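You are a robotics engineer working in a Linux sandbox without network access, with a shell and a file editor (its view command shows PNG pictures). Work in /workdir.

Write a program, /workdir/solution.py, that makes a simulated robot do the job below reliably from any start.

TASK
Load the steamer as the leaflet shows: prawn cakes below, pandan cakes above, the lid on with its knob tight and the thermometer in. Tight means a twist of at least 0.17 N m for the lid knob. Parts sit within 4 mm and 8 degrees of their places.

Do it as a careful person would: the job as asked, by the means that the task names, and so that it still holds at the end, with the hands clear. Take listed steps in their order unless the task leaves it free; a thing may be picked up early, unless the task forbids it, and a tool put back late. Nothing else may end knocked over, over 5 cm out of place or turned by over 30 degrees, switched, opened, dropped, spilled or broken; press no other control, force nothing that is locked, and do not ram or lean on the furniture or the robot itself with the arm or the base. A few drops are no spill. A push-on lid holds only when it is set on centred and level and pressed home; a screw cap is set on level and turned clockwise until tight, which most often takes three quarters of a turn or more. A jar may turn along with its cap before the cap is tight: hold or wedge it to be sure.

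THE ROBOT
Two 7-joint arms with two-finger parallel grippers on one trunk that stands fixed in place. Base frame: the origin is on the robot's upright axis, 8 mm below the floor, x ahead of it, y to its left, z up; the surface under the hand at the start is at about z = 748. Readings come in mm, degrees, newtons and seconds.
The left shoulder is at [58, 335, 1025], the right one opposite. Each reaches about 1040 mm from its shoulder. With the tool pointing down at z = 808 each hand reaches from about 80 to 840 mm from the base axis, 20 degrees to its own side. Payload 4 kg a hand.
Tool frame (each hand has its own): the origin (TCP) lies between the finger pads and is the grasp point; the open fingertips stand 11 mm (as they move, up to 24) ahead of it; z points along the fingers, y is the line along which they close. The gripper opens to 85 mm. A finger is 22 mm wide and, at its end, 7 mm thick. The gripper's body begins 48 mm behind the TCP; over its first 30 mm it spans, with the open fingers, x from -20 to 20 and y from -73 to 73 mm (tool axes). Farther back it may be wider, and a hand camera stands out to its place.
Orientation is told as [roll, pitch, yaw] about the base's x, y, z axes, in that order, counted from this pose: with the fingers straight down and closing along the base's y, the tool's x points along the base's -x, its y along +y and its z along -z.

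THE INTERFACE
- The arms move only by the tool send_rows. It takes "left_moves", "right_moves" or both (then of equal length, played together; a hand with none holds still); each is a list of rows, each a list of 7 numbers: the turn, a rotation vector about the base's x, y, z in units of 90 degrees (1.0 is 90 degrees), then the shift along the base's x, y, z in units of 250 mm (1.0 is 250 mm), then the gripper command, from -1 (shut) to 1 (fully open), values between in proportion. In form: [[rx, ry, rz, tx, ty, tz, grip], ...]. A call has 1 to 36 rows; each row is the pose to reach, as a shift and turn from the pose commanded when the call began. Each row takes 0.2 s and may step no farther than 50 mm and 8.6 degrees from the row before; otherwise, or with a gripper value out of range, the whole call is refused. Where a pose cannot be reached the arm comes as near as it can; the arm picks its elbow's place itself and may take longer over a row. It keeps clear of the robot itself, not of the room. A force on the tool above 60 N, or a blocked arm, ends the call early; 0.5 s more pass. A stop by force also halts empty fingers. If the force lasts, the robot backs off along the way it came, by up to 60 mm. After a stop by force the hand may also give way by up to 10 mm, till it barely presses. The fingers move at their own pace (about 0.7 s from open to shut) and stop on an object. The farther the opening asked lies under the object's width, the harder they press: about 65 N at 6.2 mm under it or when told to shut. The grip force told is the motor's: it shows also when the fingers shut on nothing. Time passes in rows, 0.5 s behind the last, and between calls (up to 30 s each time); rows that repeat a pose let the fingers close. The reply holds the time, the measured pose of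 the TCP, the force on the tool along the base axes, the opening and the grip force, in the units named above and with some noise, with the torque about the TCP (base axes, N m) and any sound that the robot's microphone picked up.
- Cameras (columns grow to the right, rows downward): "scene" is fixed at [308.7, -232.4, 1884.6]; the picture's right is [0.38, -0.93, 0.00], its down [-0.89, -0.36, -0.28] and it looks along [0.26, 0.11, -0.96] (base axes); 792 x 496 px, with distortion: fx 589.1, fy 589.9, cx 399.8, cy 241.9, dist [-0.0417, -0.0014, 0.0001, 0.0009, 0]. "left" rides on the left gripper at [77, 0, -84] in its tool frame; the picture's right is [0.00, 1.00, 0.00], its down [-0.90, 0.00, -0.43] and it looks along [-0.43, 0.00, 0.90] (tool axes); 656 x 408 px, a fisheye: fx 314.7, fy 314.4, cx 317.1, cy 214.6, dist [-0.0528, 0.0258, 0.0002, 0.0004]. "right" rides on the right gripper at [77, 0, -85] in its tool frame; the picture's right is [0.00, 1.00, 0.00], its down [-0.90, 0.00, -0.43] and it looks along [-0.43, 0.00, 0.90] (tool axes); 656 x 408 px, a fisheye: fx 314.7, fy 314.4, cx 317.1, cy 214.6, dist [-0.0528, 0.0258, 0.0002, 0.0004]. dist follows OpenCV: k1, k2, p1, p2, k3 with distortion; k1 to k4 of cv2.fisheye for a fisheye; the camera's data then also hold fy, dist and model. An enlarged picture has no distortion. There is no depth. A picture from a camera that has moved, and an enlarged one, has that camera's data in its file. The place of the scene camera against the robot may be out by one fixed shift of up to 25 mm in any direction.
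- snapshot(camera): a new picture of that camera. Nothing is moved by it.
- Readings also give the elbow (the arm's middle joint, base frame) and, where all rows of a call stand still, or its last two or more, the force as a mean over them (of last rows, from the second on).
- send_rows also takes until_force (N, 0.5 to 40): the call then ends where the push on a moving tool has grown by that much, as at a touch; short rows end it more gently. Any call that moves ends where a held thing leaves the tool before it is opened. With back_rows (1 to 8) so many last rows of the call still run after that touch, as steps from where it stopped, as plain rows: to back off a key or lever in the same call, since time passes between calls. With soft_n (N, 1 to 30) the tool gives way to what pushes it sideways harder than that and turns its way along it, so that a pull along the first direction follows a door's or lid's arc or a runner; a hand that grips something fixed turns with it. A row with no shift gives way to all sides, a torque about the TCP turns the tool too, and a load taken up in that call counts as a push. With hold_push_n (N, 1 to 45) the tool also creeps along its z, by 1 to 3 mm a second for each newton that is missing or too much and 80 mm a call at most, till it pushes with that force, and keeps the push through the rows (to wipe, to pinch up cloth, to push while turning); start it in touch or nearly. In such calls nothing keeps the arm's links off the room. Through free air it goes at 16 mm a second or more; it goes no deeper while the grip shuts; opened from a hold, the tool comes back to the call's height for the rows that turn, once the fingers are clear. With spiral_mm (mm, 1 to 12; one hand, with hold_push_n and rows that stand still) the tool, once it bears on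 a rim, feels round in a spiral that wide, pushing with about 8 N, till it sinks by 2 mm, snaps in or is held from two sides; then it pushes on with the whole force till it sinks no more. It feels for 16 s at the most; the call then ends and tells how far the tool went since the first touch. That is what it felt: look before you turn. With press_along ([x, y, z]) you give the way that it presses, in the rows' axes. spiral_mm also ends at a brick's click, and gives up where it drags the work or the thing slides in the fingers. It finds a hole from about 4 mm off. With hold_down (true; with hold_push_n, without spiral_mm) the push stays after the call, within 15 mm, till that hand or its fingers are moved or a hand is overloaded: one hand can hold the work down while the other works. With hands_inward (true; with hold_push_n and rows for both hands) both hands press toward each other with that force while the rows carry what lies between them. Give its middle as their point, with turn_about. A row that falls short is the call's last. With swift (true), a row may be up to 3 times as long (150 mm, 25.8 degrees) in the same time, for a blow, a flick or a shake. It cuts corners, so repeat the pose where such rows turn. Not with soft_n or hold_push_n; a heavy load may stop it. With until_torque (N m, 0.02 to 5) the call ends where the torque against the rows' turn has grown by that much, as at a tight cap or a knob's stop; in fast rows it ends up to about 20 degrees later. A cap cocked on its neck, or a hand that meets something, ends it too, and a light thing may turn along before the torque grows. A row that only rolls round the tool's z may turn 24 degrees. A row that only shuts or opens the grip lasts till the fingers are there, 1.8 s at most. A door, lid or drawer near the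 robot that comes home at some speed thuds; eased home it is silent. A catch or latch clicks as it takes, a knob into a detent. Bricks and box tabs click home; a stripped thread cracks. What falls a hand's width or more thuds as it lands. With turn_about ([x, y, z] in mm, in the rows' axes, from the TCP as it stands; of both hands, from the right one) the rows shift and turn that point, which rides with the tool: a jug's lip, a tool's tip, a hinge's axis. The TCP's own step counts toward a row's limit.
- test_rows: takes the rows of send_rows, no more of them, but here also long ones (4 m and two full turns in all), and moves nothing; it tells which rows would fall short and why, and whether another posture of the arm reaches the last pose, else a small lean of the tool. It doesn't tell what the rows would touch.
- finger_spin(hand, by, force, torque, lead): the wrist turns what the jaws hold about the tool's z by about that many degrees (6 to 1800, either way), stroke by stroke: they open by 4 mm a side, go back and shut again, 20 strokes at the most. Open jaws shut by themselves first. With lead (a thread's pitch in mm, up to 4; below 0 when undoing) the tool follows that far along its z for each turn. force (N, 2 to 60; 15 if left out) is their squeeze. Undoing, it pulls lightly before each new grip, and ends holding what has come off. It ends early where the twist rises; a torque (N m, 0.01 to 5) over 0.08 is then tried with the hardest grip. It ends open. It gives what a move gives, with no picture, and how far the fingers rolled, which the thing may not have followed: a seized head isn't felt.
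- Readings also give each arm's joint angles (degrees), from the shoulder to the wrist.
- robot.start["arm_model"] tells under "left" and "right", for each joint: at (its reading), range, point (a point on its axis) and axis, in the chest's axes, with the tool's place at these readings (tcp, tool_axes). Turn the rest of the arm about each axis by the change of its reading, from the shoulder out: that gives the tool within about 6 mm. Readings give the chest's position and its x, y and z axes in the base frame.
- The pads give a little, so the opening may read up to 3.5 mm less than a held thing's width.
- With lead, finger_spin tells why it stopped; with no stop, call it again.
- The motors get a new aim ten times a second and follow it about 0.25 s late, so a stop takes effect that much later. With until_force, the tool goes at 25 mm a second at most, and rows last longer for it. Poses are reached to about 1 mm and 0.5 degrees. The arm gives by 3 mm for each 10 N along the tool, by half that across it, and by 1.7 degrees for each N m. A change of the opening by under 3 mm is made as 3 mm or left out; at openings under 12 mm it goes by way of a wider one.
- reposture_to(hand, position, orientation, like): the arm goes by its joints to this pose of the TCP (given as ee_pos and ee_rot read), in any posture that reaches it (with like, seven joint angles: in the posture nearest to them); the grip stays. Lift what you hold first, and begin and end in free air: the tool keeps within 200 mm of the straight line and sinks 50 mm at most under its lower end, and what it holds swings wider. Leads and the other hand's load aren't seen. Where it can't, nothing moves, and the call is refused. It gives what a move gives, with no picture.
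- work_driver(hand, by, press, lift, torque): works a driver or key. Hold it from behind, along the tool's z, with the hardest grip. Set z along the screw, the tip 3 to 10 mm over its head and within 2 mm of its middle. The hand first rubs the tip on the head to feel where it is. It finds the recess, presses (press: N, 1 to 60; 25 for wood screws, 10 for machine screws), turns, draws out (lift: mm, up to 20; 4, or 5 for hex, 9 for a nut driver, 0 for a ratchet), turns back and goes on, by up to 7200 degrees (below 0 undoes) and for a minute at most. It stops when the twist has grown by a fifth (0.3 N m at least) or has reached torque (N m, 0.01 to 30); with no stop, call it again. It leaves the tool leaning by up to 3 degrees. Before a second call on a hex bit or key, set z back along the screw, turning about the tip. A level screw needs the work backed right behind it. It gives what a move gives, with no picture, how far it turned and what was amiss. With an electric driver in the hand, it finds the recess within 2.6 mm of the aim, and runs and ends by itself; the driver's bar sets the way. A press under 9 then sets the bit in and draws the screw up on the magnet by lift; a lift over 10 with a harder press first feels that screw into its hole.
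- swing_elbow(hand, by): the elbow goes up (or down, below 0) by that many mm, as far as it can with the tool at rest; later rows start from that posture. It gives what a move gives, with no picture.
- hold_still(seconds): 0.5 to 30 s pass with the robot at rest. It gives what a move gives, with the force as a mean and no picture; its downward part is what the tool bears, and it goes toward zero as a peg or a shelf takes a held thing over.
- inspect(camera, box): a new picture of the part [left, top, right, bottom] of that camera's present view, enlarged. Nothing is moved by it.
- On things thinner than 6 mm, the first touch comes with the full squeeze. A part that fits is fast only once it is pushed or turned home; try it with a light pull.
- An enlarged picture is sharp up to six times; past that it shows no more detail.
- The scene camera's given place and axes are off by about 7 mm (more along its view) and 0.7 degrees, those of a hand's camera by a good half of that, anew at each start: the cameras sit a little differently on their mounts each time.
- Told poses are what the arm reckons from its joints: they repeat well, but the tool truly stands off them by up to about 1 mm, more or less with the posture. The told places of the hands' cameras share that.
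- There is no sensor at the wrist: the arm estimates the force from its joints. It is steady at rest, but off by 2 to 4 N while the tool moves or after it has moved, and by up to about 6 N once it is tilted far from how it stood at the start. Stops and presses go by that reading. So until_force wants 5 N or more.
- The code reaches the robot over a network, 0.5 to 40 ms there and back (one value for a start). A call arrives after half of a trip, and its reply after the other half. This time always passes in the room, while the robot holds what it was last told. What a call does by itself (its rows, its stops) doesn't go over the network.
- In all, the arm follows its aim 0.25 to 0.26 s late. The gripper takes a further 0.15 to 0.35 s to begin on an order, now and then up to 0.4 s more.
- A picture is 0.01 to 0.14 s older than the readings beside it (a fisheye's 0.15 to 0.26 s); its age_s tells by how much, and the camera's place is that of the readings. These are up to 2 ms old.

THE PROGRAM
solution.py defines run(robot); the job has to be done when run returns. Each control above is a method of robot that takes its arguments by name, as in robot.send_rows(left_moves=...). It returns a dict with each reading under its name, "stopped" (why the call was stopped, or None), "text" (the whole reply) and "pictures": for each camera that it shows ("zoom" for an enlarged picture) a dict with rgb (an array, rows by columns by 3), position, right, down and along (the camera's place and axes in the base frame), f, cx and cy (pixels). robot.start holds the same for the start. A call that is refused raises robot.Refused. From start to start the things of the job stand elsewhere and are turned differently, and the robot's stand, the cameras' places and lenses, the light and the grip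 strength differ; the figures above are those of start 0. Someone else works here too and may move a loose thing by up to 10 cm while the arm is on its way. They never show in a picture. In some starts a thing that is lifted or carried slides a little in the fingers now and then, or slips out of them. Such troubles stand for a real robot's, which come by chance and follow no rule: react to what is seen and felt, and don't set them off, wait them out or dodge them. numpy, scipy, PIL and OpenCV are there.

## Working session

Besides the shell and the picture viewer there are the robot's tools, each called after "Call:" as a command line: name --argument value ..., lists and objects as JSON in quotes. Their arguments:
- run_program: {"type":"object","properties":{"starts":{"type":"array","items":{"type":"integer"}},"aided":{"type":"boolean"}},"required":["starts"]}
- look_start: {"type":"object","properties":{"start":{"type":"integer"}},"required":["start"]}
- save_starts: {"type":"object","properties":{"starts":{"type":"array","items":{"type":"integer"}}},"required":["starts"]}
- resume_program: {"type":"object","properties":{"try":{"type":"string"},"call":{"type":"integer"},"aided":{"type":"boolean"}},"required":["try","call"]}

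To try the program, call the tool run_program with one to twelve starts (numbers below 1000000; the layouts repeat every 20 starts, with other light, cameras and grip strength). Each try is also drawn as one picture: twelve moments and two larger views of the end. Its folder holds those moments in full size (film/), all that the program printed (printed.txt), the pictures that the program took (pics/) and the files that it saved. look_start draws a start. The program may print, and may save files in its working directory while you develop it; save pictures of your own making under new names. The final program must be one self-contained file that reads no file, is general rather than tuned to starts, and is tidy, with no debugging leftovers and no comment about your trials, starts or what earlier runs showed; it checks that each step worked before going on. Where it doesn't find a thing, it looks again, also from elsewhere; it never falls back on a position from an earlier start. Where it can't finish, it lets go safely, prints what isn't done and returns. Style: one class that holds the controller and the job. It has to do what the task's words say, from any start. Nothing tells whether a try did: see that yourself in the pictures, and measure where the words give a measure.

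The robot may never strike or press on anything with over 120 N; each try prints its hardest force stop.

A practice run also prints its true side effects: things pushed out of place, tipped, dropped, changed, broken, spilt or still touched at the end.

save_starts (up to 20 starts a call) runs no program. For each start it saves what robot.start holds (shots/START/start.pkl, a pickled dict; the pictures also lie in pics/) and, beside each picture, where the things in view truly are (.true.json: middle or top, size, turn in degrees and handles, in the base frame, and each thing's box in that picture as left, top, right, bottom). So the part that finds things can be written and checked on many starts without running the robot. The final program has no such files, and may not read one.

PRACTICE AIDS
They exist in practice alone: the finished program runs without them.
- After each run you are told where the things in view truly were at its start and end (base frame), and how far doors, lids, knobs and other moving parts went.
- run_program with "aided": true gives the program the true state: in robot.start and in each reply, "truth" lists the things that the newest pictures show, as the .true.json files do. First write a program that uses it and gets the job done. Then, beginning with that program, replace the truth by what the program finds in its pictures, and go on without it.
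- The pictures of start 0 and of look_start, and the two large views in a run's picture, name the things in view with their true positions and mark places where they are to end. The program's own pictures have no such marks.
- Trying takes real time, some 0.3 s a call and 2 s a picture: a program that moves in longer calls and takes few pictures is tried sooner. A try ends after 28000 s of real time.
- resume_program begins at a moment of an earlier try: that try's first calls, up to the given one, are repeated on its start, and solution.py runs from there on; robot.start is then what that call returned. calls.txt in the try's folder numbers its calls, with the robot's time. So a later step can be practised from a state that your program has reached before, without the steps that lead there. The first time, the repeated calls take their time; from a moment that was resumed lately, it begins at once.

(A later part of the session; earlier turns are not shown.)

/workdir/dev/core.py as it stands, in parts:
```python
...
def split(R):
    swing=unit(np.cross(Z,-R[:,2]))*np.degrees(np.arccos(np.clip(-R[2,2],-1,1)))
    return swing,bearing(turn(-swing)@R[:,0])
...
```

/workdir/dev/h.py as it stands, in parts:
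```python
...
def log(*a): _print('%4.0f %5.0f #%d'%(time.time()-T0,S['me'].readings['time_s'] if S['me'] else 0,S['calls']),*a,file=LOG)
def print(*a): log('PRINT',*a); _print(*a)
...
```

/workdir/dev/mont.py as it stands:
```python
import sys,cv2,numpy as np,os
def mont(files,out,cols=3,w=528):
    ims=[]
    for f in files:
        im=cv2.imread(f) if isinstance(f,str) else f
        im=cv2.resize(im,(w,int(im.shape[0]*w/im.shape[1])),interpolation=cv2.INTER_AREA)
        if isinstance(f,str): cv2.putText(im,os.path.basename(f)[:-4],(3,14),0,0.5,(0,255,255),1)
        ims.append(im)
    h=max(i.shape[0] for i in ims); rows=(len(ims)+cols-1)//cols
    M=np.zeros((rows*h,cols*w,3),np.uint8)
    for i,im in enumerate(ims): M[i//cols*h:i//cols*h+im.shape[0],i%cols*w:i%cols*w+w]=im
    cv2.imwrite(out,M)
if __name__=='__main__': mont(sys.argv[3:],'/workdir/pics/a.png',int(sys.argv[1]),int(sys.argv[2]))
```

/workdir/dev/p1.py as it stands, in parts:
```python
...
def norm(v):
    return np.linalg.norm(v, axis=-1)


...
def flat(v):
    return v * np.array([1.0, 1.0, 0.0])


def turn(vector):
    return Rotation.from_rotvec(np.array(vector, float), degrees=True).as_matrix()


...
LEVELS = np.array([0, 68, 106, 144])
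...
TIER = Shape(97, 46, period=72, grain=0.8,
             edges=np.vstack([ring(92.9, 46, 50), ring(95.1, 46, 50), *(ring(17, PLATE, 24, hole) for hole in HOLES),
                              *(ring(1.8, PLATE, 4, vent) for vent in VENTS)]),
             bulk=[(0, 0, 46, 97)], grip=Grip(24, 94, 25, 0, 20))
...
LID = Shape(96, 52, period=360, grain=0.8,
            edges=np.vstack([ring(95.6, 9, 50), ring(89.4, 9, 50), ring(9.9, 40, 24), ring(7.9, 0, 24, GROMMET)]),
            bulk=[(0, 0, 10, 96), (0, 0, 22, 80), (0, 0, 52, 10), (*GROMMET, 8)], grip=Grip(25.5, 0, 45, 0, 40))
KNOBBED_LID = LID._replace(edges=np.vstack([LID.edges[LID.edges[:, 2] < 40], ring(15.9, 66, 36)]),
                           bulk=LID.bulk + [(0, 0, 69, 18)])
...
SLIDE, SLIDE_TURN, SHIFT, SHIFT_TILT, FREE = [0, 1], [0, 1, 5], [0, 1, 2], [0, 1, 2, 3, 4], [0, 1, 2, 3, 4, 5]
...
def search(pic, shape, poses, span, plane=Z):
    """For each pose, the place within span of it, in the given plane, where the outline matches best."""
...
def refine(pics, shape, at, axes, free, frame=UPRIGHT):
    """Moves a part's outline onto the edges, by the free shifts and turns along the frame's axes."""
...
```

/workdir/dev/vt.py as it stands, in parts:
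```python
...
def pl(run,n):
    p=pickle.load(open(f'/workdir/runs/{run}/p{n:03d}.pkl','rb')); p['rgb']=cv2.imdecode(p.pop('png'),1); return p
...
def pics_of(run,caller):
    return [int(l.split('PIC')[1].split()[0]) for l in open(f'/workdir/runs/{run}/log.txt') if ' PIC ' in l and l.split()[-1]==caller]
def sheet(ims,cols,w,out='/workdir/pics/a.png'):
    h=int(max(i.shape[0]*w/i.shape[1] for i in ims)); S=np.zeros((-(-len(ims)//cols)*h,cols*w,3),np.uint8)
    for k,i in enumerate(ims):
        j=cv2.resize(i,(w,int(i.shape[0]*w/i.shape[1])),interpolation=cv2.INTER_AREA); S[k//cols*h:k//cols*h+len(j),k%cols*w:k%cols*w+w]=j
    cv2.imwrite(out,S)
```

```bash
cd /workdir; grep -n STEP runs/074_start203/log.txt; awk '/STEP 5/{f=1} f' runs/074_start203/log.txt | grep -v PIC | cut -c1-215 | head -75
```

```text
1:   0     0 #0 STEP 0 view_tier
29:  38    41 #17 STEP 1 view_tier
52:  70    71 #30 STEP 2 survey
123: 127   121 #55 STEP 3 stack
153: 187   163 #73 STEP 4 stack
185: 280   212 #92 STEP 5 stack
340: 524   418 #200 STEP 6 stand_back
 280   212 #92 STEP 5 stack
 285   222 #93 r travel<look_down [ 474.5  -35.  1018.3] h99 l25 e [ 0.3  0.1 -0.3] 0.5 F [ 1.2  1.4 -0.2] M0.20 o 84.8 0.1 j [ 13  24 -12  87 -21  64  84]  
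 291   222 #94     fit fit_turned steamer tier [468.1  -2.9 844.5] yaw 55.9 tilt 1.1 score 0.88 ERR [-0.7 -0.3  1.5] yaw -0.1 ttilt 0
 291   222 #94     locate look_at_large steamer tier [468.1  -2.9 844.5] yaw 55.9 tilt 1.1 score 0.88 ERR [-0.7 -0.3  1.5] yaw -0.1 ttilt 0
 300   222 #94     fit fit_turned steamer tier [468.1  -2.9 844.5] yaw 55.9 tilt 1.1 score 0.88 ERR [-0.7 -0.3  1.5] yaw -0.1 ttilt 0
 304   231 #95 r travel<look_down [ 629.  -245.7 1019.4] h9 l25 e [-0.5  0.5 -0.2] 0.5 F [ 1.   1.4 -1.3] M0.25 o 84.8 0.0 j [ 22  22  19  91 -11  44  10]  
 306   234 #97 r travel<look_down [ 689.7 -474.8 1019.1] h-12 l25 e [-0.1 -0.  -0.5] 0.4 F [ 1.2  2.7 -2.5] M-0.05 o 84.8 0.1 j [  0  31  23  76 -17  51  12]  
 310   239 #99 r travel<look_down [ 453.4 -393.2 1009.9] h-100 l35 e [ 0.1  0.1 -0. ] 0.3 F [1.  0.7 0.3] M0.22 o 84.8 0.2 j [ 58  35  69  97   2  70 -93]  
 311   239 #100     fit fit_turned steamer lid [ 379.6 -393.1  738.2] yaw 0.0 tilt 0.0 score 0.59 ERR [-0.4 -2.1  1.2] yaw 92.0 ttilt 0
 311   239 #100     locate likely_places steamer lid [ 379.6 -392.9  738.2] yaw -90.6 tilt 0.0 score 0.78 ERR [-0.4 -1.9  1.2] yaw 1.4 ttilt 0
 313   243 #101 r unwind<make_ready [ 520.  -300.1 1110.5] h0 l0 e [ 0.  -0.1  0.5] 0.3 F [ 0.3  0.3 -0.6] M0.12 o 84.8 0.1 j [ 25  22  34  70 -12  91   7]  
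 316   249 #103 r travel<look_down [ 385.3 -361.   915.2] h-100 l25 e [-0.   0.4 -0.4] 0.1 F [ 2.   0.9 -0.9] M0.27 o 84.8 0.1 j [  40   21   32  117   15   54 -119]  
 323   249 #104     fit fit_turned steamer lid [ 379.7 -391.2  738.8] yaw -0.0 tilt 0.9 score 0.76 ERR [-0.2  0.2  1.8] yaw 92.0 ttilt 0
 323   249 #104     locate look_at_large steamer lid [ 379.7 -391.   738.7] yaw -92.8 tilt 1.2 score 0.91 ERR [-0.2  0.5  1.7] yaw -0.8 ttilt 0
 327   249 #104     fit fit_turned steamer lid [ 379.7 -391.2  738.8] yaw -0.3 tilt 0.9 score 0.76 ERR [-0.2  0.2  1.8] yaw 91.7 ttilt 0
 332   259 #105 r travel<grasp [ 379.1 -390.8  834.1] h24 l0 e [-0.6  0.2 -0.3] 0.1 F [0.7 0.2 1. ] M0.08 o 44.8 0.1 j [-17  23  -8 126   6  31  28]  
 333   259 #106     fit grasp steamer lid [ 378.7 -389.9  738.2] yaw -110.4 tilt 0.0 score 0.82 ERR [-1.3  1.1  1.2] yaw -18.4 ttilt 0
 334   260 #107 r move<grasp [ 377.6 -389.1  816.6] h24 l0 e [-1.1  0.8  0.2] 0.1 F [ 0.3 -0.4 -0.2] M0.12 o 44.8 0.1 j [-16  26  -7 127   7  27  28]  
 335   262 #108 r move<grasp [ 378.  -389.2  786.1] h24 l0 e [-0.7  0.7 -0.3] 0.2 F [ 0.5  0.9 -0.9] M0.20 o 44.8 0.1 j [-15  30  -6 129   8  21  26]  
 336   264 #109 r move<set_opening [ 377.6 -389.2  786. ] h24 l0 e [-1.1  0.7 -0.4] 0.2 F [ 0.5  1.3 -0.6] M0.09 o 22.0 87.9 j [-15  30  -6 129   8  21  26]  
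 337   265 #110 r move<grasp [ 378.3 -389.3  811. ] h24 l0 e [-0.4  0.6  0.6] 0.2 F [ 0.   0.3 -2.7] M0.12 o 22.0 88.1 j [-16  26  -7 128   7  26  27]  
 341   269 #111 r travel<carry [466.8  -1.5 955.6] h47 l0 e [-0.2  0.3 -0.4] 0.2 F [ 0.1 -0.8 -2.1] M0.07 o 22.0 88.0 j [ 29  34 -18  78  11  69   0]  
 342   269 #112     fit in_fingers steamer lid [466.9  -0.8 909.3] yaw -87.9 tilt 0.5 score 0.78 ERR [-1.1 -1.1  2.3] yaw -17.9 ttilt 0
 342   269 #112     fit in_fingers steamer lid [466.9  -0.8 909.3] yaw -87.9 tilt 0.6 score 0.78 ERR [-1.1 -1.1  2.3] yaw -17.9 ttilt 0
 343   270 #113 r move<seat [467.6  -2.2 940.6] h47 l1 e [-0.6  0.   0.1] 0.2 F [ 0.1  1.5 -1.6] M0.11 o 22.0 87.1 j [ 29  35 -17  79  11  68  -1]  
 348   272 #114 r move<seat [468.2  -1.6 930.1] h47 l0 e [-0.   0.6  3.6] 0.2 F [ 0.7  0.4 -0.3] M0.07 o 22.0 87.5 j [ 29  36 -17  80  11  66  -1] stopped in row 6 (right hand): the force on the tool changed by as m
 349   273 #115 r move<set_opening [468.3  -1.4 930. ] h47 l0 e [ 0.1  0.2 -0.1] 0.1 F [ 1.   0.3 -0.1] M0.17 o 40.4 0.6 j [ 29  36 -17  80  11  66  -1]  
 350   275 #116 r move<release [468.   -1.5 965.6] h47 l0 e [-0.2  0.1 -0.5] 0.1 F [-0.7 -0.2 -0.6] M0.10 o 40.4 0.0 j [ 29  34 -18  76  11  72   0]  
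 352   278 #117 r travel<look_down [ 437.6   10.4 1061.4] h-21 l25 e [-0.7  0.3  0.2] 0.1 F [-0.3  0.8  0.3] M0.04 o 85.2 0.0 j [ 58  22   2  81  25  72 -83]  
 356   278 #118     fit fit_turned steamer lid [469.5  -1.1 883.2] yaw -0.0 tilt 2.0 score 0.68 ERR [-0.4  0.1  2.2] yaw 70.0 ttilt 0
 356   278 #118     locate look_at_large steamer lid [469.5  -0.8 883.3] yaw -69.3 tilt 2.4 score 0.81 ERR [-0.4  0.9  2.3] yaw 0.7 ttilt 0
 361   278 #118     fit fit_turned steamer lid [469.5  -1.1 883.1] yaw -0.4 tilt 2.0 score 0.68 ERR [-0.4  0.2  2.1] yaw 69.6 ttilt 0
 365   287 #119 r travel<grasp [465.5   1.1 979.4] h48 l2 e [-0.6 -0.4  0. ] 0.3 F [-0.2 -0.8  0.1] M0.12 o 39.6 0.1 j [ 31  33 -16  75  12  73  -1]  
 366   287 #120     fit grasp steamer lid [468.3   0.9 883.3] yaw -82.0 tilt 2.4 score 0.72 ERR [-1.4  2.7  2.3] yaw -12.0 ttilt 0
 367   288 #121 r move<grasp [465.7   3.1 960.8] h48 l2 e [-0.   0.2 -0.6] 0.3 F [-0.3  0.3 -0.6] M0.11 o 39.6 0.0 j [ 31  34 -16  77  12  70  -1]  
 368   290 #122 r move<grasp [466.3   2.  931.2] h48 l2 e [-0.3 -0.  -0.2] 0.3 F [-1.  -0.2 -1.1] M0.12 o 39.6 0.0 j [ 31  35 -16  80  13  66  -2]  
 372   291 #123 r move<set_opening [466.6   1.8 931.7] h48 l2 e [-0.  -0.2  0.3] 0.3 F [-0.4  0.3 -0.6] M0.00 o 22.4 88.2 j [ 31  35 -16  80  13  66  -2]  
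 374   292 #124 r move<grasp [466.1   2.  955.1] h48 l2 e [-0.5 -0.  -0.3] 0.3 F [-1.1  0.3 -1.3] M0.09 o 22.4 87.6 j [ 31  34 -16  78  12  69  -1]  
 376   294 #125 r travel<carry [467.3  -2.3 956.4] h42 l0 e [-0.6  0.2 -0.3] 0.3 F [ 0.1  0.6 -2. ] M-0.02 o 22.4 88.0 j [ 30  34 -16  78  10  69  -4]  
 377   294 #126     fit in_fingers steamer lid [465.8  -1.7 908.1] yaw -87.7 tilt 2.4 score 0.79 ERR [-1.5 -0.6  2.1] yaw -12.7 ttilt 2
 377   294 #126     fit in_fingers steamer lid [465.8  -1.7 908.1] yaw -87.7 tilt 2.4 score 0.79 ERR [-1.5 -0.6  2.1] yaw -12.7 ttilt 2
 378   295 #127 r move<seat [468.   -1.2 942.4] h42 l3 e [-0.5 -0.2 -0.1] 0.2 F [ 0.9  0.8 -1.6] M0.05 o 22.4 87.7 j [ 32  35 -14  79  12  67  -6]  
 382   297 #128 r move<seat [468.6  -0.8 931.6] h42 l3 e [0.1 0.2 3.1] 0.3 F [0.6 1.2 1.1] M0.18 o 22.0 87.9 j [ 32  35 -14  80  12  66  -6] stopped in row 6 (right hand): the force on the tool changed by as much as
 383   298 #129 r move<set_opening [468.6  -0.8 931.6] h42 l3 e [0. 0. 0.] 0.0 F [0.6 1.2 0.7] M0.18 o 39.6 0.1 j [ 32  35 -14  80  12  66  -6]  
 384   299 #130 r move<release [468.6  -0.6 968.2] h42 l3 e [0.  0.2 0.6] 0.1 F [ 0.5  0.5 -1.9] M0.12 o 39.6 0.0 j [ 32  34 -15  76  11  71  -6]  
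 386   303 #131 r travel<look_down [ 438.4    9.9 1060.3] h-21 l25 e [-0.1  0.2 -0.3] 0.3 F [ 0.7  0.9 -1.1] M0.01 o 85.2 0.1 j [ 59  22   4  81  24  72 -83]  
 389   303 #132     fit fit_turned steamer lid [469.8  -1.9 882.9] yaw -0.0 tilt 1.1 score 0.70 ERR [ 0.3 -1.1  1.9] yaw 75.0 ttilt 0
 389   303 #132     locate look_at_large steamer lid [469.4  -1.4 882.8] yaw -74.8 tilt 2.3 score 0.84 ERR [-0.5  0.1  1.8] yaw 0.2 ttilt 0
 391   303 #132     fit fit_turned steamer lid [469.8  -1.9 882.9] yaw 0.0 tilt 1.1 score 0.70 ERR [ 0.3 -1.1  1.9] yaw 75.0 ttilt 0
 396   311 #133 r travel<grasp [465.8   0.1 978.6] h48 l2 e [-0.3 -0.5 -0.3] 0.4 F [ 0.6  0.4 -0.3] M0.15 o 40.4 0.0 j [ 32  32 -15  76  11  72   0]  
 397   311 #134     fit grasp steamer lid [468.2  -0.4 882.8] yaw -86.0 tilt 2.3 score 0.77 ERR [-1.6  1.3  1.8] yaw -11.0 ttilt 0
 398   312 #135 r move<grasp [465.5   0.9 960.6] h48 l2 e [-0.2 -0.5 -0.3] 0.4 F [ 0.5  1.7 -0.4] M0.14 o 40.4 0.0 j [ 32  33 -15  78  12  69  -1]  
 398   314 #136 r move<grasp [466.    0.4 930.6] h48 l2 e [-0.5 -0.2 -0.3] 0.4 F [0.6 1.  0.6] M0.08 o 40.4 0.0 j [ 32  35 -15  81  12  65  -1]  
 402   316 #137 r move<set_opening [466.1   0.3 930.9] h48 l2 e [-0.4 -0.3 -0. ] 0.5 F [0.8 1.  0.4] M0.02 o 22.4 88.1 j [ 32  35 -15  81  12  65  -1]  
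 405   317 #138 r move<grasp [466.7   0.  955. ] h48 l2 e [ 0.2 -0.6  0.1] 0.4 F [ 0.6 -0.2 -1.4] M0.14 o 22.4 87.3 j [ 32  34 -15  79  12  68  -1]  
 406   318 #139 r travel<carry [467.5  -2.7 956.2] h46 l1 e [-0.1 -0.1 -0.2] 0.3 F [ 1.8  0.4 -1.4] M0.17 o 22.4 88.0 j [ 30  34 -15  78  10  68   0]  
 407   318 #140     fit in_fingers steamer lid [466.7  -2.2 908.9] yaw -87.9 tilt 1.9 score 0.81 ERR [-0.8 -0.8  1.9] yaw -10.9 ttilt 2
 407   318 #140     fit in_fingers steamer lid [466.7  -2.2 908.9] yaw -88.0 tilt 1.9 score 0.80 ERR [-0.8 -0.8  1.9] yaw -11.0 ttilt 2
 408   319 #141 r move<seat [467.8  -1.  941.4] h46 l3 e [-0.3  0.3 -0.2] 0.6 F [ 0.7  0.5 -1.9] M0.08 o 22.0 87.1 j [ 32  34 -14  80  12  67  -3]  
 412   321 #142 r move<seat [468.2  -1.3 930.9] h46 l2 e [0.1 0.  3.3] 0.3 F [0.5 0.3 0.3] M0.23 o 22.0 88.0 j [ 32  35 -14  81  12  65  -2] stopped in row 6 (right hand): the force on the tool changed by as much as
 414   322 #143 r move<set_opening [468.1  -1.1 930.9] h46 l2 e [-0.1  0.2  0. ] 0.9 F [ 0.1  1.  -1.5] M-0.02 o 39.6 0.1 j [ 32  35 -14  80  12  65  -3]  
 415   324 #144 r move<release [467.5  -1.6 967. ] h46 l2 e [-0.7 -0.3  0.1] 1.0 F [ 0.2  1.3 -0.6] M0.15 o 39.6 0.1 j [ 32  33 -14  77  11  71  -2]  
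 417   327 #145 r travel<look_down [ 438.     9.4 1060.9] h-21 l25 e [-0.4 -0.1 -0. ] 0.9 F [-0.5  0.8 -1.1] M0.27 o 85.2 0.1 j [ 60  22   5  81  24  73 -83]  
 420   327 #146     fit fit_turned steamer lid [469.   -1.4 883.1] yaw 0.0 tilt 1.6 score 0.70 ERR [-0.7 -0.3  2.1] yaw 78.0 ttilt 0
 420   327 #146     locate look_at_large steamer lid [468.9  -0.8 883.1] yaw -77.1 tilt 2.3 score 0.84 ERR [-1.   0.8  2. ] yaw 0.9 ttilt 0
 421   327 #146     fit fit_turned steamer lid [469.   -1.4 883. ] yaw -0.3 tilt 1.6 score 0.70 ERR [-0.7 -0.3  2. ] yaw 77.7 ttilt 0
 425   335 #147 r travel<grasp [465.5   1.6 978.8] h48 l2 e [-0.2  0.1 -0.4] 0.5 F [ 0.8  1.4 -0.7] M0.25 o 39.6 0.0 j [ 32  33 -14  75  11  73   0]  
 426   335 #148     fit grasp steamer lid [467.9   0.2 883.1] yaw -96.9 tilt 2.3 score 0.70 ERR [-1.7  2.1  2. ] yaw -18.9 ttilt 0
 427   336 #149 r move<grasp [465.5   1.9 961.1] h48 l2 e [ 0.1 -0.2 -0.1] 0.6 F [ 0.6  1.5 -0.1] M0.14 o 39.6 0.0 j [ 32  34 -14  77  11  70   0]  
 428   338 #150 r move<grasp [465.6   0.8 930.7] h48 l2 e [-0.7 -0.5 -0.5] 0.6 F [ 0.  -0.3  0. ] M0.08 o 39.6 0.0 j [ 32  35 -14  80  12  65  -1]  
 431   340 #151 r move<set_opening [465.6   0.8 930.8] h48 l2 e [-0.7 -0.5 -0.4] 0.5 F [ 0.1 -0.9  0.2] M0.10 o 22.0 87.9 j [ 32  35 -14  80  12  65  -1]  
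 433   341 #152 r move<grasp [465.9   1.  955. ] h48 l2 e [-0.4 -0.3 -0.2] 0.5 F [ 0.2  1.4 -1.9] M0.16 o 22.0 88.1 j [ 32  34 -14  78  11  69   0]  
 434   342 #153 r travel<carry [467.1  -3.  955.6] h57 l1 e [-0.2  0.1 -0.4] 1.0 F [ 0.   0.4 -1.8] M0.15 o 22.0 87.6 j [ 29  34 -17  79  11  68   9]  
 435   342 #154     fit in_fingers steamer lid [466.8  -2.7 908.5] yaw -88.5 tilt 1.3 score 0.77 ERR [-0.9 -0.3  2.5] yaw -19.5 ttilt 1
 435   342 #154     fit in_fingers steamer lid [466.8  -2.7 908.5] yaw -88.5 tilt 1.3 score 0.77 ERR [-0.9 -0.3  2.5] yaw -19.5 ttilt 1
```

```bash
cd /workdir/dev; export OMP_NUM_THREADS=1; grep "fit grasp therm" ../runs/074_start228/log.txt | cut -c1-160 | head -3; python3 - <<'E'
from vt import *
ims=[]
for r in ('228','8','207','507','237','247'):
    R='074_start'+r; n=pics_of(R,'grasp')
    for k in n[4:6]: ims.append(pl(R,k)['rgb'][...,::-1])
sheet(ims,4,330)
E
```

```text
 748   514 #264     fit grasp thermometer [ 629.2 -514.8  755.6] yaw 147.6 tilt 90.0 score 0.18 ERR [ 5.3  1.8 -0.4] yaw 0.0 ttilt 90
 794   564 #280     fit grasp thermometer [ 625.5 -515.   755.6] yaw 150.7 tilt 90.0 score 0.24 ERR [ 0.8  2.1 -0.4] yaw 0.0 ttilt 90
 839   612 #296     fit grasp thermometer [ 628.3 -515.6  755.6] yaw 60.0 tilt 90.0 score 0.20 ERR [ 3.3  1.7 -0.4] yaw 0.0 ttilt 90
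```

View /workdir/pics/a.png

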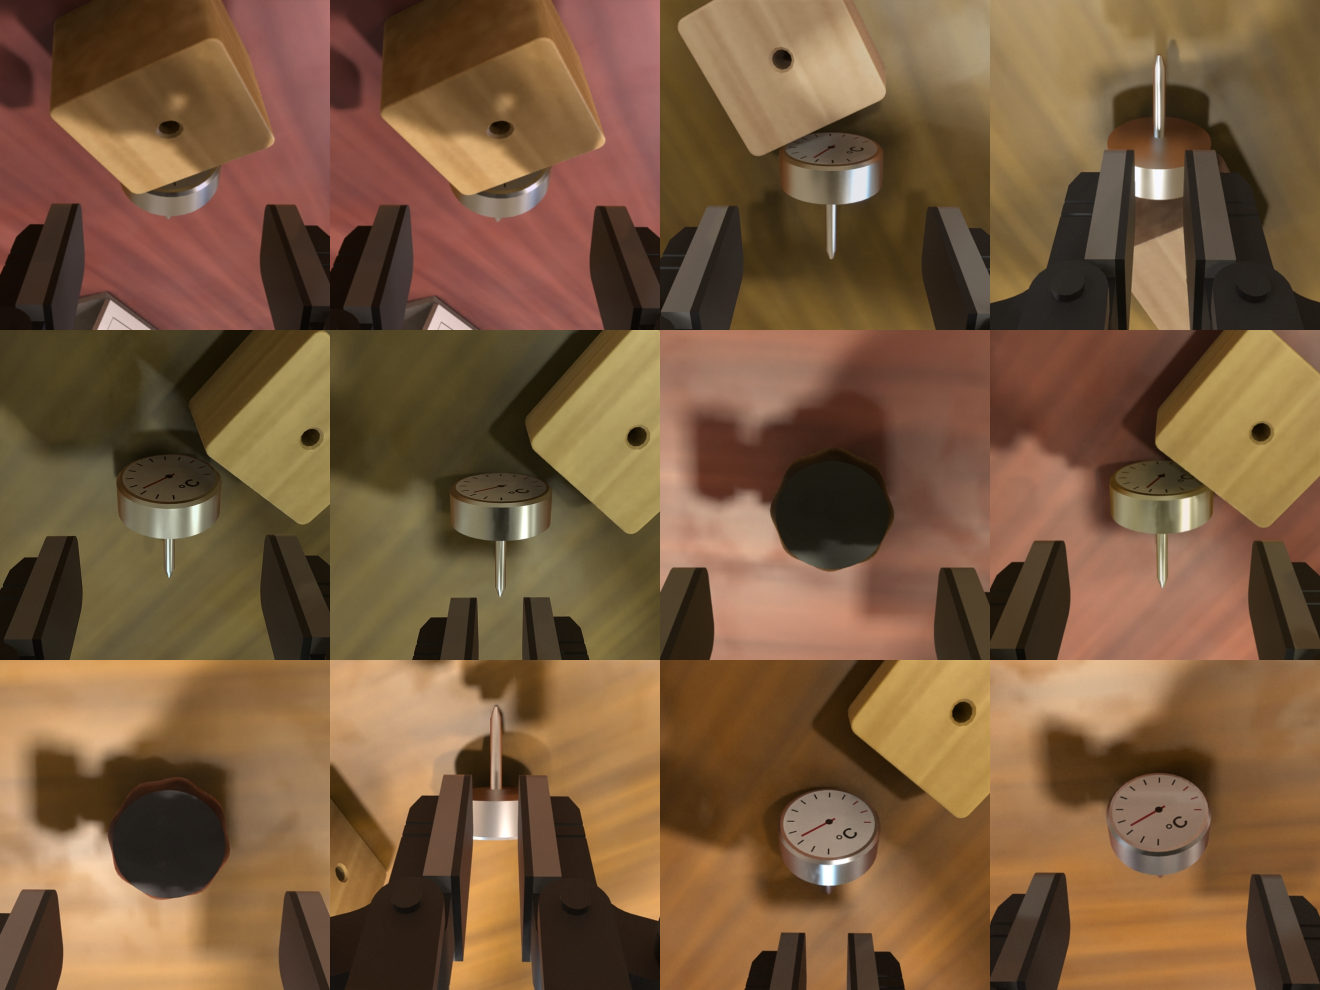

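```bash
cd /workdir/dev; export OMP_NUM_THREADS=1; sed -n 252,392p p1.py; sed -n 1,75p p2.py
```

```text
    return np.interp(opening, [0, 34, 48, 70, 85], [24, 22.5, 20.5, 16, 11])


def edge_field(rgb):
    """Squared step in log brightness at each pixel, with twice the direction across the edge as its phase."""
    light = cv2.GaussianBlur(np.log(np.float32(rgb) + 12), (0, 0), 0.9)
    slope = cv2.Sobel(light, -1, 1, 0) + 1j * cv2.Sobel(light, -1, 0, 1)
    return (slope * slope).mean(2) / 6


def edges_at(pic, shrink):
    if shrink not in pic:
        small = cv2.resize(pic["rgb"], None, fx=1 / shrink, fy=1 / shrink, interpolation=cv2.INTER_AREA)
        pic[shrink] = edge_field(small)
    return pic[shrink]


def shrink_for(pic, at, grain):
    """By how much to shrink the picture for pixels of about that many mm."""
    return max(1, round(grain * pic["f"] / norm(at - pic["position"])))


def outline(pic, shape, at, axes):
    """The visible edge points of a part, their pixels, and the directions across the edges."""
    rows = np.vstack([shape.edges, shape.contour((pic["position"] - at) @ axes)]) if shape.contour else shape.edges
    points, tangents = at + rows[:, :3] @ axes.T, rows[:, 3:] @ axes.T
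    seen = in_sight(pic, points)
    pixels = project(pic, points[seen])
    along = project(pic, points[seen] + 0.1 * tangents[seen]) - pixels
    return points[seen], pixels, 1j * along / (abs(along) + 1e-12), len(points)


def shares(across, total):
    """How much each visible outline point counts: all directions alike, so that wood grain matches nothing."""
    weights = 1.01 - (across ** 2 * np.conj(across ** 2).mean()).real
    return weights / weights.sum() * min(1, 2 * len(across) / total)


def search(pic, shape, poses, span, plane=Z):
    """For each pose, the place within span of it, in the given plane, where the outline matches best."""
    shrink = shrink_for(pic, poses[0][0], shape.grain)
    reach = int(span * pic["f"] / norm(poses[0][0] - pic["position"]) / shrink) + 1
    field = edges_at(pic, shrink)
    field = np.pad(field / (abs(field) + 0.015), reach + 1)
    windows = np.lib.stride_tricks.sliding_window_view(field, (2 * reach + 1,) * 2)
    results = []
    for at, axes in poses:
        points, pixels, across, total = outline(pic, shape, at, axes)
        if len(points) > 8:
            small = (pixels + 0.5 + 0.5j) / shrink
            patches = windows[small.imag.astype(int) + 1, small.real.astype(int) + 1]
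            votes = np.tensordot(np.conj(across) ** 2 * shares(across, total), patches, 1).real
            row, column = np.unravel_index(votes.argmax(), votes.shape)
            middle = points.mean(0)
            sight = ray(pic, project(pic, middle) + shrink * (column - reach + 1j * (row - reach)))
            moved = pic["position"] + sight * ((middle - pic["position"]) @ plane) / (sight @ plane)
            results.append(Found(shape, at + moved - middle, axes, votes.max()))
    return sorted(results, key=lambda f: -f.score)


def edges_across(pic, pixels, across, shrink):
    """The edge field at these pixels, turned so that an edge of the expected direction is real and positive."""
    field, spots = edges_at(pic, shrink), (pixels + 0.5 + 0.5j) / shrink - 0.5 - 0.5j
    return (sample(field.real, spots) + 1j * sample(field.imag, spots)) * np.conj(across) ** 2


def nearest_edges(pic, pixels, across, shrink):
    """How far across each outline point the likeliest edge lies, in pixels, and how clear it is (0 to 1)."""
    steps = np.arange(-4, 4.1, 0.5)
    values = edges_across(pic, pixels[:, None] + across[:, None] * steps, across[:, None], shrink)
    strength = np.sqrt(np.maximum(2 * values.real - abs(values), 0))
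    before, here, after = strength[:, :-4], strength[:, 2:-2], strength[:, 4:]
    peak = (here >= strength[:, 1:-3]) & (here >= strength[:, 3:-1])
    clear = peak * here / (here + 0.06)
    best = (clear * np.exp(-steps[2:-2] ** 2 / 12)).argmax(1)
    before, here, after, clear = (v[np.arange(len(best)), best] for v in (before, here, after, clear))
    between = np.clip((after - before) / (4 * here - 2 * before - 2 * after + 1e-6), -0.5, 0.5)
    return shrink * (steps[2:-2][best] + between), clear


def agreement(pic, shape, at, axes):
    """How well a part's outline agrees with the picture's edges: near 1 when it is there, near 0 when not."""
    _, pixels, across, total = outline(pic, shape, at, axes)
    if len(pixels) < 8:
        return 0
    values = edges_across(pic, pixels, across, shrink_for(pic, at, shape.grain / 2))[0]
    return (values.real / (abs(values) + 0.005)) @ shares(across, total)


def refine(pics, shape, at, axes, free, frame=UPRIGHT):
    """Moves a part's outline onto the edges, by the free shifts and turns along the frame's axes."""
    for grain in shape.grain / np.repeat([1, 2, 4], 4):
        matrix, pull = 0.02 * np.eye(len(free)), np.zeros(len(free))
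        for pic in pics:
            points, pixels, across, _ = outline(pic, shape, at, axes)
            if len(points) < 8:
                continue
            shrink, size = shrink_for(pic, at, grain), norm(at - pic["position"]) / pic["f"]
            gap, clear = nearest_edges(pic, pixels, across, shrink)
            nudges = [frame[:, k] if k < 3 else np.radians(np.cross(frame[:, k - 3], points - at)) for k in free]
            slopes = size * np.array([((project(pic, points + n) - pixels) / across).real for n in nudges])
            weighted = slopes * clear / (1 + (gap / shrink / 1.5) ** 4)
            matrix, pull = matrix + weighted @ slopes.T, pull + weighted @ gap * size
        step = np.zeros(6)
        step[free] = np.linalg.solve(matrix, pull)
        at, axes = at + frame @ step[:3], turn(frame @ step[3:]) @ axes
    return Found(shape, at, axes, np.mean([agreement(pic, shape, at, axes) for pic in pics]))


def fit(pic, shape, poses, span, free, frame=UPRIGHT, tries=1):
    """The best fit of a part near any of these poses."""
    rough = search(pic, shape, poses, span, frame[:, 2])
    fits = [refine([pic], shape, f.at, f.axes, free, frame) for f in rough[:tries]]
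    return max(fits, key=lambda f: f.score, default=Found(shape, *poses[0], 0))


def plan_view(pic, z, grain):
    """The picture laid onto the level z, the point under each of its pixels, and which of them are seen."""
    steps = np.arange(-1.3, 1.3, grain / (pic["position"][2] - z)) * (pic["position"][2] - z)
    points = flat(pic["position"]) + Z * z + X * steps[None, :, None] + Y * steps[:, None, None]
    return sample(pic["rgb"], project(pic, points)), points, in_sight(pic, points)


def peaks(votes, points, apart, least):
    top = (votes == cv2.dilate(votes, np.ones((int(apart),) * 2))) & (votes > least)
    return points[top][np.argsort(-votes[top])]


def circles(pic, radius, z, least):
    """Middles of level circles of that radius at that height, the clearest first."""
    grain = 1.2 if radius < 50 else 2.5
    view, points, seen = plan_view(pic, z, grain)
    field = edge_field(view) * seen
    field /= abs(field) + 0.03
    steps = np.arange(-int(radius / grain) - 3, int(radius / grain) + 4)
    spokes = steps[None, :] + 1j * steps[:, None]
    mask = np.exp(-(abs(spokes) - radius / grain) ** 2 + 2j * np.angle(spokes))
    mask /= abs(mask).sum()
    votes = cv2.filter2D(field.real, -1, mask.real) + cv2.filter2D(field.imag, -1, mask.imag)
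    return peaks(votes, points, radius / grain, least)


# ---------------------------------------------------------------- finding the parts

def colour(pic, points):
    return np.log(sample(pic["rgb"], project(pic, points))[0] + 8.0)


def ring_colours(pic, part, *rings):
    return colour(pic, part.at + np.vstack([ring(r, z, 24) for r, z in rings])[:, :3] @ part.axes.T)


def flavour_of(pic, cup):
    """Both kinds have a topping that is redder than the cake; a pandan cake is green."""
    cake = ring_colours(pic, cup, (15, 20.5), (18, 22))
    topping = ring_colours(pic, cup, (4, 23), (7, 23), (8.5, 23)).mean(0) - np.median(cake, 0)
    if topping @ [1, -1, 0] > 0.08:
        return "pandan" if np.percentile(cake @ [-1, 2, -1], 80) - topping @ [0, 1, -1] > 0.27 else "prawn"


def tilts(most, step):
    """Axes that lean toward all sides, about that step apart."""
    return [UPRIGHT] + [turn(tilt * toward(a))
                        for tilt in range(step, most + 1, step) for a in np.arange(0, 360, 60 * step / tilt)]


def leaning(at, radius, steepest):
    """Poses around this point at which a disc has its lowest edge at the point's height."""
    offsets = product((0, 75, -75, 150, -150), repeat=2)
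    return [(at + [x, y, radius * norm(axes[:2, 2])], axes) for (x, y), axes in product(offsets, tilts(steepest, 4))]


def lying(at, rests):
    return [(at + Z * z, turn(Z * a) @ turn(Y * tilt))
            for z, tilt in rests for a in np.arange(0, 360, 8 / max(toward(tilt)[1], 0.02))]


def looks_right(pic, part):
    """A cup that is open toward the camera shows its topping, and the knob is darker than what is around it."""
    if part.shape is FALLEN_CUP:
        turned_away = angle(part.axes[:, 2], pic["position"] - part.at) > 70
        return turned_away or bool(flavour_of(pic, part._replace(at=part.at + part.shape.height * part.axes[:, 2])))
    middle = part._replace(at=part.at + Z * 24 * (part.shape is KNOB), axes=UPRIGHT)
    top, around = (ring_colours(pic, middle, rim)[:, 0] for rim in ((12, 0), (35, -24)))
    return np.percentile(top, 25) < np.median(around)


def locate(pic, shape, at, span, free):
    """A part that rests near this place, however it is turned."""
    if shape is GAUGE:
        return fit(pic, shape, lying(at, shape.rests), span, SLIDE_TURN, tries=6)
    if shape.radius < 50:
        fits = [fit(pic, shape, lying(at, [rest]), span, free, tries=2) for rest in shape.rests]
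        fits = fits or [fit(pic, shape, [(at, UPRIGHT)], span, SLIDE)]
        return max((f._replace(score=f.score * looks_right(pic, f)) for f in fits), key=lambda f: f.score)
    heights = range(-24, 25, 3) if free is FREE else [0]
    return fit_turned(pic, shape, [(at + Z * z, UPRIGHT) for z in heights], span, free)


def is_lid(shape):
    return shape is LID or shape is KNOBBED_LID


def fit_turned(pic, shape, poses, span, free):
    """The best fit of a large part near any of these poses, at any turn about its own axis."""
    if is_lid(shape):
        poses = [(at, tilt @ axes) for at, axes in poses for tilt in tilts(9 * (free is FREE), 3)]
        lid = fit(pic, shape, poses, span, free[:-1], tries=12)
        red = colour(pic, lid.at + ring(56, 34, 360)[:, :3] @ lid.axes.T) @ [1, -1, 0]
        red = uniform_filter1d(red, 15, mode="wrap")
        lid = refine([pic], shape, lid.at, lid.axes @ turn(Z * red.argmax()), free)
        return lid._replace(score=lid.score * (red.max() - np.median(red) > 0.3))
    turns = range(0, shape.period, 1 if shape is POT else 3)
    return fit(pic, shape, [(at, axes @ turn(Z * a)) for at, axes in poses for a in turns], span, free, tries=6)
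```

```bash
cd /workdir/dev; export OMP_NUM_THREADS=1; python3 - <<'E'
import glob,re,collections,numpy as np
D=collections.defaultdict(list)
for f in glob.glob('/workdir/runs/0[4-7]*/log.txt'):
    for l in open(f):
        m=re.search(r'locate look_at_large steamer (lid|tier) \[(.*?)\] yaw (\S+) tilt (\S+) score (\S+) ERR \[(.*?)\] yaw (\S+) ttilt (\d+)',l)
        if m and float(m[5])>.5 and int(m[8])<8 and abs(np.array(m[6].split(),float)).max()<10:
            D[m[1],float(m[2].split()[2])>790,int(m[8])].append((float(m[4]),float(m[6].split()[2]),f.split('/')[3]))
for k in sorted(D):
    v=np.array([x[:2] for x in D[k]]); print(k,len(v),'tilt',np.percentile(v[:,0],[0,50,90,99,100]).round(1),'dz',np.percentile(v[:,1],[0,5,50,95,100]).round(1),collections.Counter(x[2] for x in D[k] if (x[0]>1.5)==(k[2]==0)).most_common(8))
E
```

```text
('lid', False, 0) 57 tilt [0.1 0.6 1.2 3.5 6. ] dz [-1.5 -0.6  0.7  1.9  2.7] [('064_start414', 1)]
('lid', True, 0) 204 tilt [0.  0.4 1.2 2.4 7.6] dz [-1.  -0.3  0.8  2.1  2.9] [('074_start203', 5), ('064_start414', 1), ('074_start228', 1)]
('lid', True, 2) 1 tilt [2. 2. 2. 2. 2.] dz [1.6 1.6 1.6 1.6 1.6] []
('lid', True, 4) 1 tilt [5.1 5.1 5.1 5.1 5.1] dz [-0.6 -0.6 -0.6 -0.6 -0.6] []
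('lid', True, 5) 6 tilt [4.7 5.  5.4 5.5 5.5] dz [-1.2 -0.9  1.   2.   2.1] []
('lid', True, 6) 15 tilt [5.  6.3 6.5 6.5 6.5] dz [0.  0.3 1.4 2.  2.6] []
('lid', True, 7) 5 tilt [6.3 6.5 7.1 7.4 7.4] dz [0.3 0.3 0.9 2.  2. ] []
('tier', False, 0) 235 tilt [0.  0.3 0.6 1.  1.2] dz [-7.2 -5.4  0.4  4.5  9.1] []
('tier', True, 0) 429 tilt [0.  0.3 0.7 1.  1.1] dz [-1.4 -0.6  0.5  1.9  2.8] []
('tier', True, 4) 1 tilt [3.9 3.9 3.9 3.9 3.9] dz [0.1 0.1 0.1 0.1 0.1] []
('tier', True, 5) 1 tilt [5.2 5.2 5.2 5.2 5.2] dz [-1. -1. -1. -1. -1.] []
('tier', True, 6) 1 tilt [6.4 6.4 6.4 6.4 6.4] dz [-0.8 -0.8 -0.8 -0.8 -0.8] []
```

```bash
cd /workdir/dev; export OMP_NUM_THREADS=1; cat > g2.py <<'E'
from vt import *
import re
from multiprocessing import Pool
J=[]
for f in glob.glob('/workdir/runs/0[5-7]*/log.txt'):
    n=None; knob=False
    for l in open(f):
        if 'STEP' in l and 'tighten' in l: knob=True
        if ' PIC ' in l: n=int(l.split('PIC')[1].split()[0])
        m=re.search(r'locate look_at_large steamer (lid|tier) \[(.*?)\] yaw (\S+) tilt (\S+) score (\S+) ERR \[(.*?)\] yaw (\S+) ttilt 0',l)
        if m and float(m[5])>.5 and abs(np.array(m[6].split(),float)).max()<10 and (m[1]=='lid' or float(m[2].split()[2])>790):
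            J.append((f.split('/')[3],n,m[1]+'k'*(knob and m[1]=='lid'),np.array(m[2].split(),float),float(m[3]),float(m[4]),float(m[5])))
def go(j):
    r,n,k,at,yaw,tilt,sc=j; sh=dict(lid=LID,lidk=KNOBBED_LID,tier=TIER)[k]
    try: p=pl(r,n)
    except Exception: return None
    t=min((t for t in p['truth'] if t['name'].endswith(k[:3] if k!='tier' else k)),key=lambda t:norm(np.array(t['centre'])-at-Z*25))
    lv=flat(at)+Z*min(p['table']+LEVELS,key=lambda z:abs(z-at[2]))
    f=refine([p],sh,lv,turn(Z*yaw),SLIDE_TURN); g=refine([p],sh,at,turn(Z*yaw),[0,1,2,5])
    return k,r,tilt,sc,f.score,g.score,*(at-t['centre'])[:2],*(f.at-t['centre'])[:2],*(g.at-t['centre'])[:2]
with Pool(4) as P: R=[r for r in P.map(go,J) if r]
for k in('tier','lid','lidk'):
    A=np.array([r[2:] for r in R if r[0]==k]); print(k,len(A),'dscore',np.percentile(A[:,2]-A[:,1],[0,5,50,100]),np.percentile(A[:,3]-A[:,1],[0,5,50,100]))
    for i in(4,6,8): print('   ',A[:,i:i+2].mean(0),np.percentile(norm(A[:,i:i+2]),[50,90,99,100]))
for r in R:
    if r[2]>1.4: print(r[:2],np.array(r[2:]))
E
python3 g2.py; grep -n "def in_fingers" -A16 p2.py
```

```text
tier 429 dscore [-0.36 -0.01 -0.    0.01] [-0.01 -0.   -0.    0.01]
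    [-0.06  0.07] [0.61 1.33 2.12 2.42]
    [-0.06  0.06] [0.63 1.33 2.14 2.45]
    [-0.06  0.05] [0.62 1.33 2.08 2.41]
lid 131 dscore [-0.03 -0.03 -0.    0.04] [-0.04 -0.03 -0.    0.04]
    [-0.23  0.32] [0.72 1.8  2.92 3.12]
    [-0.17  0.19] [0.72 1.75 2.95 3.23]
    [-0.16  0.19] [0.73 1.75 2.94 3.24]
lidk 130 dscore [-0.05 -0.02 -0.    0.04] [-0.05 -0.02 -0.    0.04]
    [-0.    0.27] [0.71 1.51 2.69 2.87]
    [-0.03  0.25] [0.67 1.52 2.69 2.78]
    [0.   0.25] [0.7  1.53 2.67 2.79]
('lid', '073_start511') [ 1.5   0.91  0.93  0.93  0.8  -0.8   1.21 -0.4   1.19 -0.41]
('lid', '064_start414') [ 6.    0.84  0.86  0.86 -1.8   2.3  -1.37  0.09 -1.38  0.06]
('lid', '064_start414') [ 7.6   0.73  0.77  0.77 -1.    2.2  -0.47 -0.49 -0.48 -0.45]
('lid', '063_start415') [ 1.5   0.9   0.91  0.91  0.    0.    0.12 -0.37  0.12 -0.37]
('lidk', '074_start228') [2.2  0.81 0.82 0.82 0.9  0.7  0.09 0.32 0.19 0.34]
('lid', '074_start203') [ 2.4   0.81  0.78  0.77  0.5   0.2   0.89 -0.12  1.16 -0.17]
('lid', '074_start203') [ 2.3   0.84  0.81  0.81  0.4  -0.4   0.98 -0.74  1.14 -0.7 ]
('lid', '074_start203') [ 2.3   0.84  0.83  0.82 -0.1   0.2   0.34 -0.35  0.55 -0.32]
('lid', '074_start203') [ 2.5   0.82  0.8   0.79 -0.3  -0.3   0.24 -0.91  0.37 -0.9 ]
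('lid', '074_start203') [ 2.3   0.83  0.8   0.8   0.    0.2   0.6  -0.37  0.64 -0.35]
102:def in_fingers(pic, part):
103-    """A held part as the picture shows it. It counts as slid only where that fits clearly better."""
104-    tcp, axes, _ = pic["hand"]
105-    pads, fits = tcp + 14 * axes[:, 2], []
106-    twists = range(-4, 5, 2) if part.shape is TIER else [0]
107-    free = FREE if part.shape is TIER else SHIFT_TILT if part.shape is LID else SHIFT + [4]
108-    for nods, slides, span in (([0], (0, -1.5, 1.5), 2.5), (range(-15, 16, 3), range(-6, 10, 3), 8)):
109-        pivots = turn([nod * axes[:, 1] + twist * axes[:, 2] for nod, twist in product(nods, twists)])
110-        poses = [(pads + pivot @ (part.at - pads) + slide * axes[:, 2], pivot @ part.axes)
111-                 for pivot, slide in product(pivots, slides)]
112-        fits.append(fit(pic, part.shape, poses, span, free, axes, tries=6))
113-    return max(fits, key=lambda f: f.score - 0.008 * (angle(f.axes[:, 2], part.axes[:, 2]) + norm(f.at - part.at)))
114-
115-
116-def cup_in_hole(pic, place):
117-    """The cup at this place, which leans markedly if it has caught on the hole's edge."""
118-    poses = [(place + Z * (17 + z) - 17 * axes[:, 2], axes) for axes in tilts(40, 5) for z in (0, 3)]
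```

```bash
cd /workdir/dev; export OMP_NUM_THREADS=1; sed -e 's/ttilt 0/ttilt [1-9]$/' -e '/^for k in/,+2d' g2.py > g3.py; python3 g3.py | cut -c1-75
```

```text
('lidk', '064_start406') [ 4.9   0.85  0.45  0.62  0.3  -2.5   0.53 -2.86  
('lid', '062_start402') [ 6.5   0.89  0.6   0.67 -0.2  -2.4  -1.91 -4.37 -0
('tier', '062_start410') [ 5.2   0.88  0.75  0.84 -0.4  -1.8  -0.52 -1.12 -
('lidk', '063_start408') [ 6.4   0.88  0.48  0.64  1.6  -1.9   1.91 -2.94  
('lid', '073_start414') [ 6.    0.85  0.53  0.71  0.9  -1.6   1.96 -1.93  2
('lid', '073_start414') [ 6.3   0.86  0.54  0.7   2.1  -1.    3.08 -1.37  4
('lid', '073_start414') [ 6.3   0.85  0.56  0.68  2.4  -1.6   3.65 -1.81  4
('lid', '073_start414') [ 6.3   0.86  0.54  0.67  2.3  -1.6   3.31 -2.03  4
('lid', '073_start414') [ 6.5   0.86  0.53  0.69  2.5  -1.4   3.58 -1.79  4
('lid', '073_start414') [ 6.3   0.85  0.51  0.65  2.3  -1.4   3.17 -1.87  4
('lid', '073_start414') [ 6.3   0.86  0.55  0.66  2.7  -1.1   3.49 -1.79  4
('lid', '073_start414') [ 6.5   0.84  0.54  0.69  1.6  -2.3   2.63 -3.01  3
('tier', '062_start403') [ 3.9   0.91  0.82  0.88 -0.1   2.3  -0.21  1.88 -
('lidk', '063_start403') [ 5.    0.89  0.44  0.67 -4.1   2.9  -4.8   3.05 -
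('lidk', '064_start414') [4.7  0.86 0.52 0.67 0.3  2.1  0.53 2.72 1.63 3.28
('lid', '062_start400') [ 7.4   0.88  0.59  0.7  -0.3  -2.3  -0.58 -2.73 -1
('lidk', '064_start403') [ 5.8   0.9   0.5   0.64  0.3  -0.3   0.82 -0.94  
('lidk', '064_start408') [ 6.3   0.85  0.45  0.51  0.3  -2.8   0.29 -4.01  
('tier', '063_start418') [ 7.9   0.92  0.61  0.76 -1.5  -2.7  -1.24 -1.64 -
('lidk', '063_start418') [ 6.7   0.92  0.41  0.55 -1.4  -2.8  -2.06 -4.08 -
('lidk', '063_start413') [ 6.5   0.89  0.51  0.65  1.1  -2.5   1.71 -4.02  
('lidk', '063_start419') [ 6.3   0.9   0.47  0.51 -1.4  -1.6  -2.29 -2.8  -
('lidk', '063_start406') [ 6.5   0.79  0.4   0.57 -2.1   3.   -2.29  3.75 -
('tier', '062_start405') [ 6.4   0.92  0.78  0.83  1.8  -1.5   1.43 -0.84  
('lid', '062_start405') [ 5.1   0.83  0.62  0.68  0.4  -0.9   0.24 -1.43  0
('lidk', '063_start414') [ 6.5   0.88  0.41  0.62 -2.8  -2.8  -3.11 -3.93 -
('lidk', '064_start417') [ 5.5   0.85  0.44  0.62 -2.5  -0.2  -3.62 -0.12 -
('lidk', '064_start410') [ 5.4   0.9   0.53  0.67 -1.1  -1.3  -2.06 -1.49 -
('lidk', '063_start416') [4.9  0.85 0.48 0.62 1.6  2.8  1.92 3.36 2.79 4.23
('lidk', '064_start412') [ 5.    0.84  0.45  0.59 -2.2   0.4  -2.51  0.72 -
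('lidk', '064_start412') [ 2.    0.85  0.64  0.71 -0.6  -0.3  -1.14  0.08 -
('lidk', '064_start419') [ 5.    0.89  0.5   0.62  3.6   0.4   3.99  0.19  
```

```bash
cd /workdir/dev; export OMP_NUM_THREADS=1; cat > g4.py <<'E'
import glob,re,sys,numpy as np
for f in sorted(sum((glob.glob('/workdir/runs/%s*/log.txt'%a) for a in sys.argv[1:]),[])):
    on=False; out=[]; pot=None; tier=None
    for l in open(f):
        m=re.search(r'locate look_at_large steamer (\w+) \[(.*?)\] yaw (\S+) tilt (\S+)',l)
        if m: v=np.array(m[2].split()[:2]+[m[3]],float)
        if m and m[1]=='pot': pot=v
        if m and m[1]=='tier': tier=v
        if 'STEP' in l: on='straighten' in l
        if on and m and pot is not None: d=v-pot; out.append('(%.1f|%.1f y%.1f t%s)'%(np.hypot(*d[:2]),np.hypot(*(v-tier)[:2]),(d[2]+90)%180-90,m[4]))
    if out: print(f.split('/')[3],*out)
E
python3 g4.py 074 058 053 052
```

```text
074_start207 (0.4|0.9 y-1.2 t0.1)
074_start213 (0.9|0.4 y-0.4 t0.0)
074_start227 (1.5|0.9 y-1.1 t0.1)
074_start228 (1.6|0.5 y-0.2 t0.6) (1.1|2.2 y-1.8 t0.4)
074_start237 (0.2|0.9 y-2.7 t0.1)
074_start247 (1.7|1.6 y-0.6 t0.2) (0.1|0.5 y0.4 t0.6)
074_start507 (1.4|0.3 y-0.6 t0.1)
074_start7 (1.1|0.7 y0.4 t0.1)
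074_start8 (0.9|0.6 y-1.8 t0.7)
```

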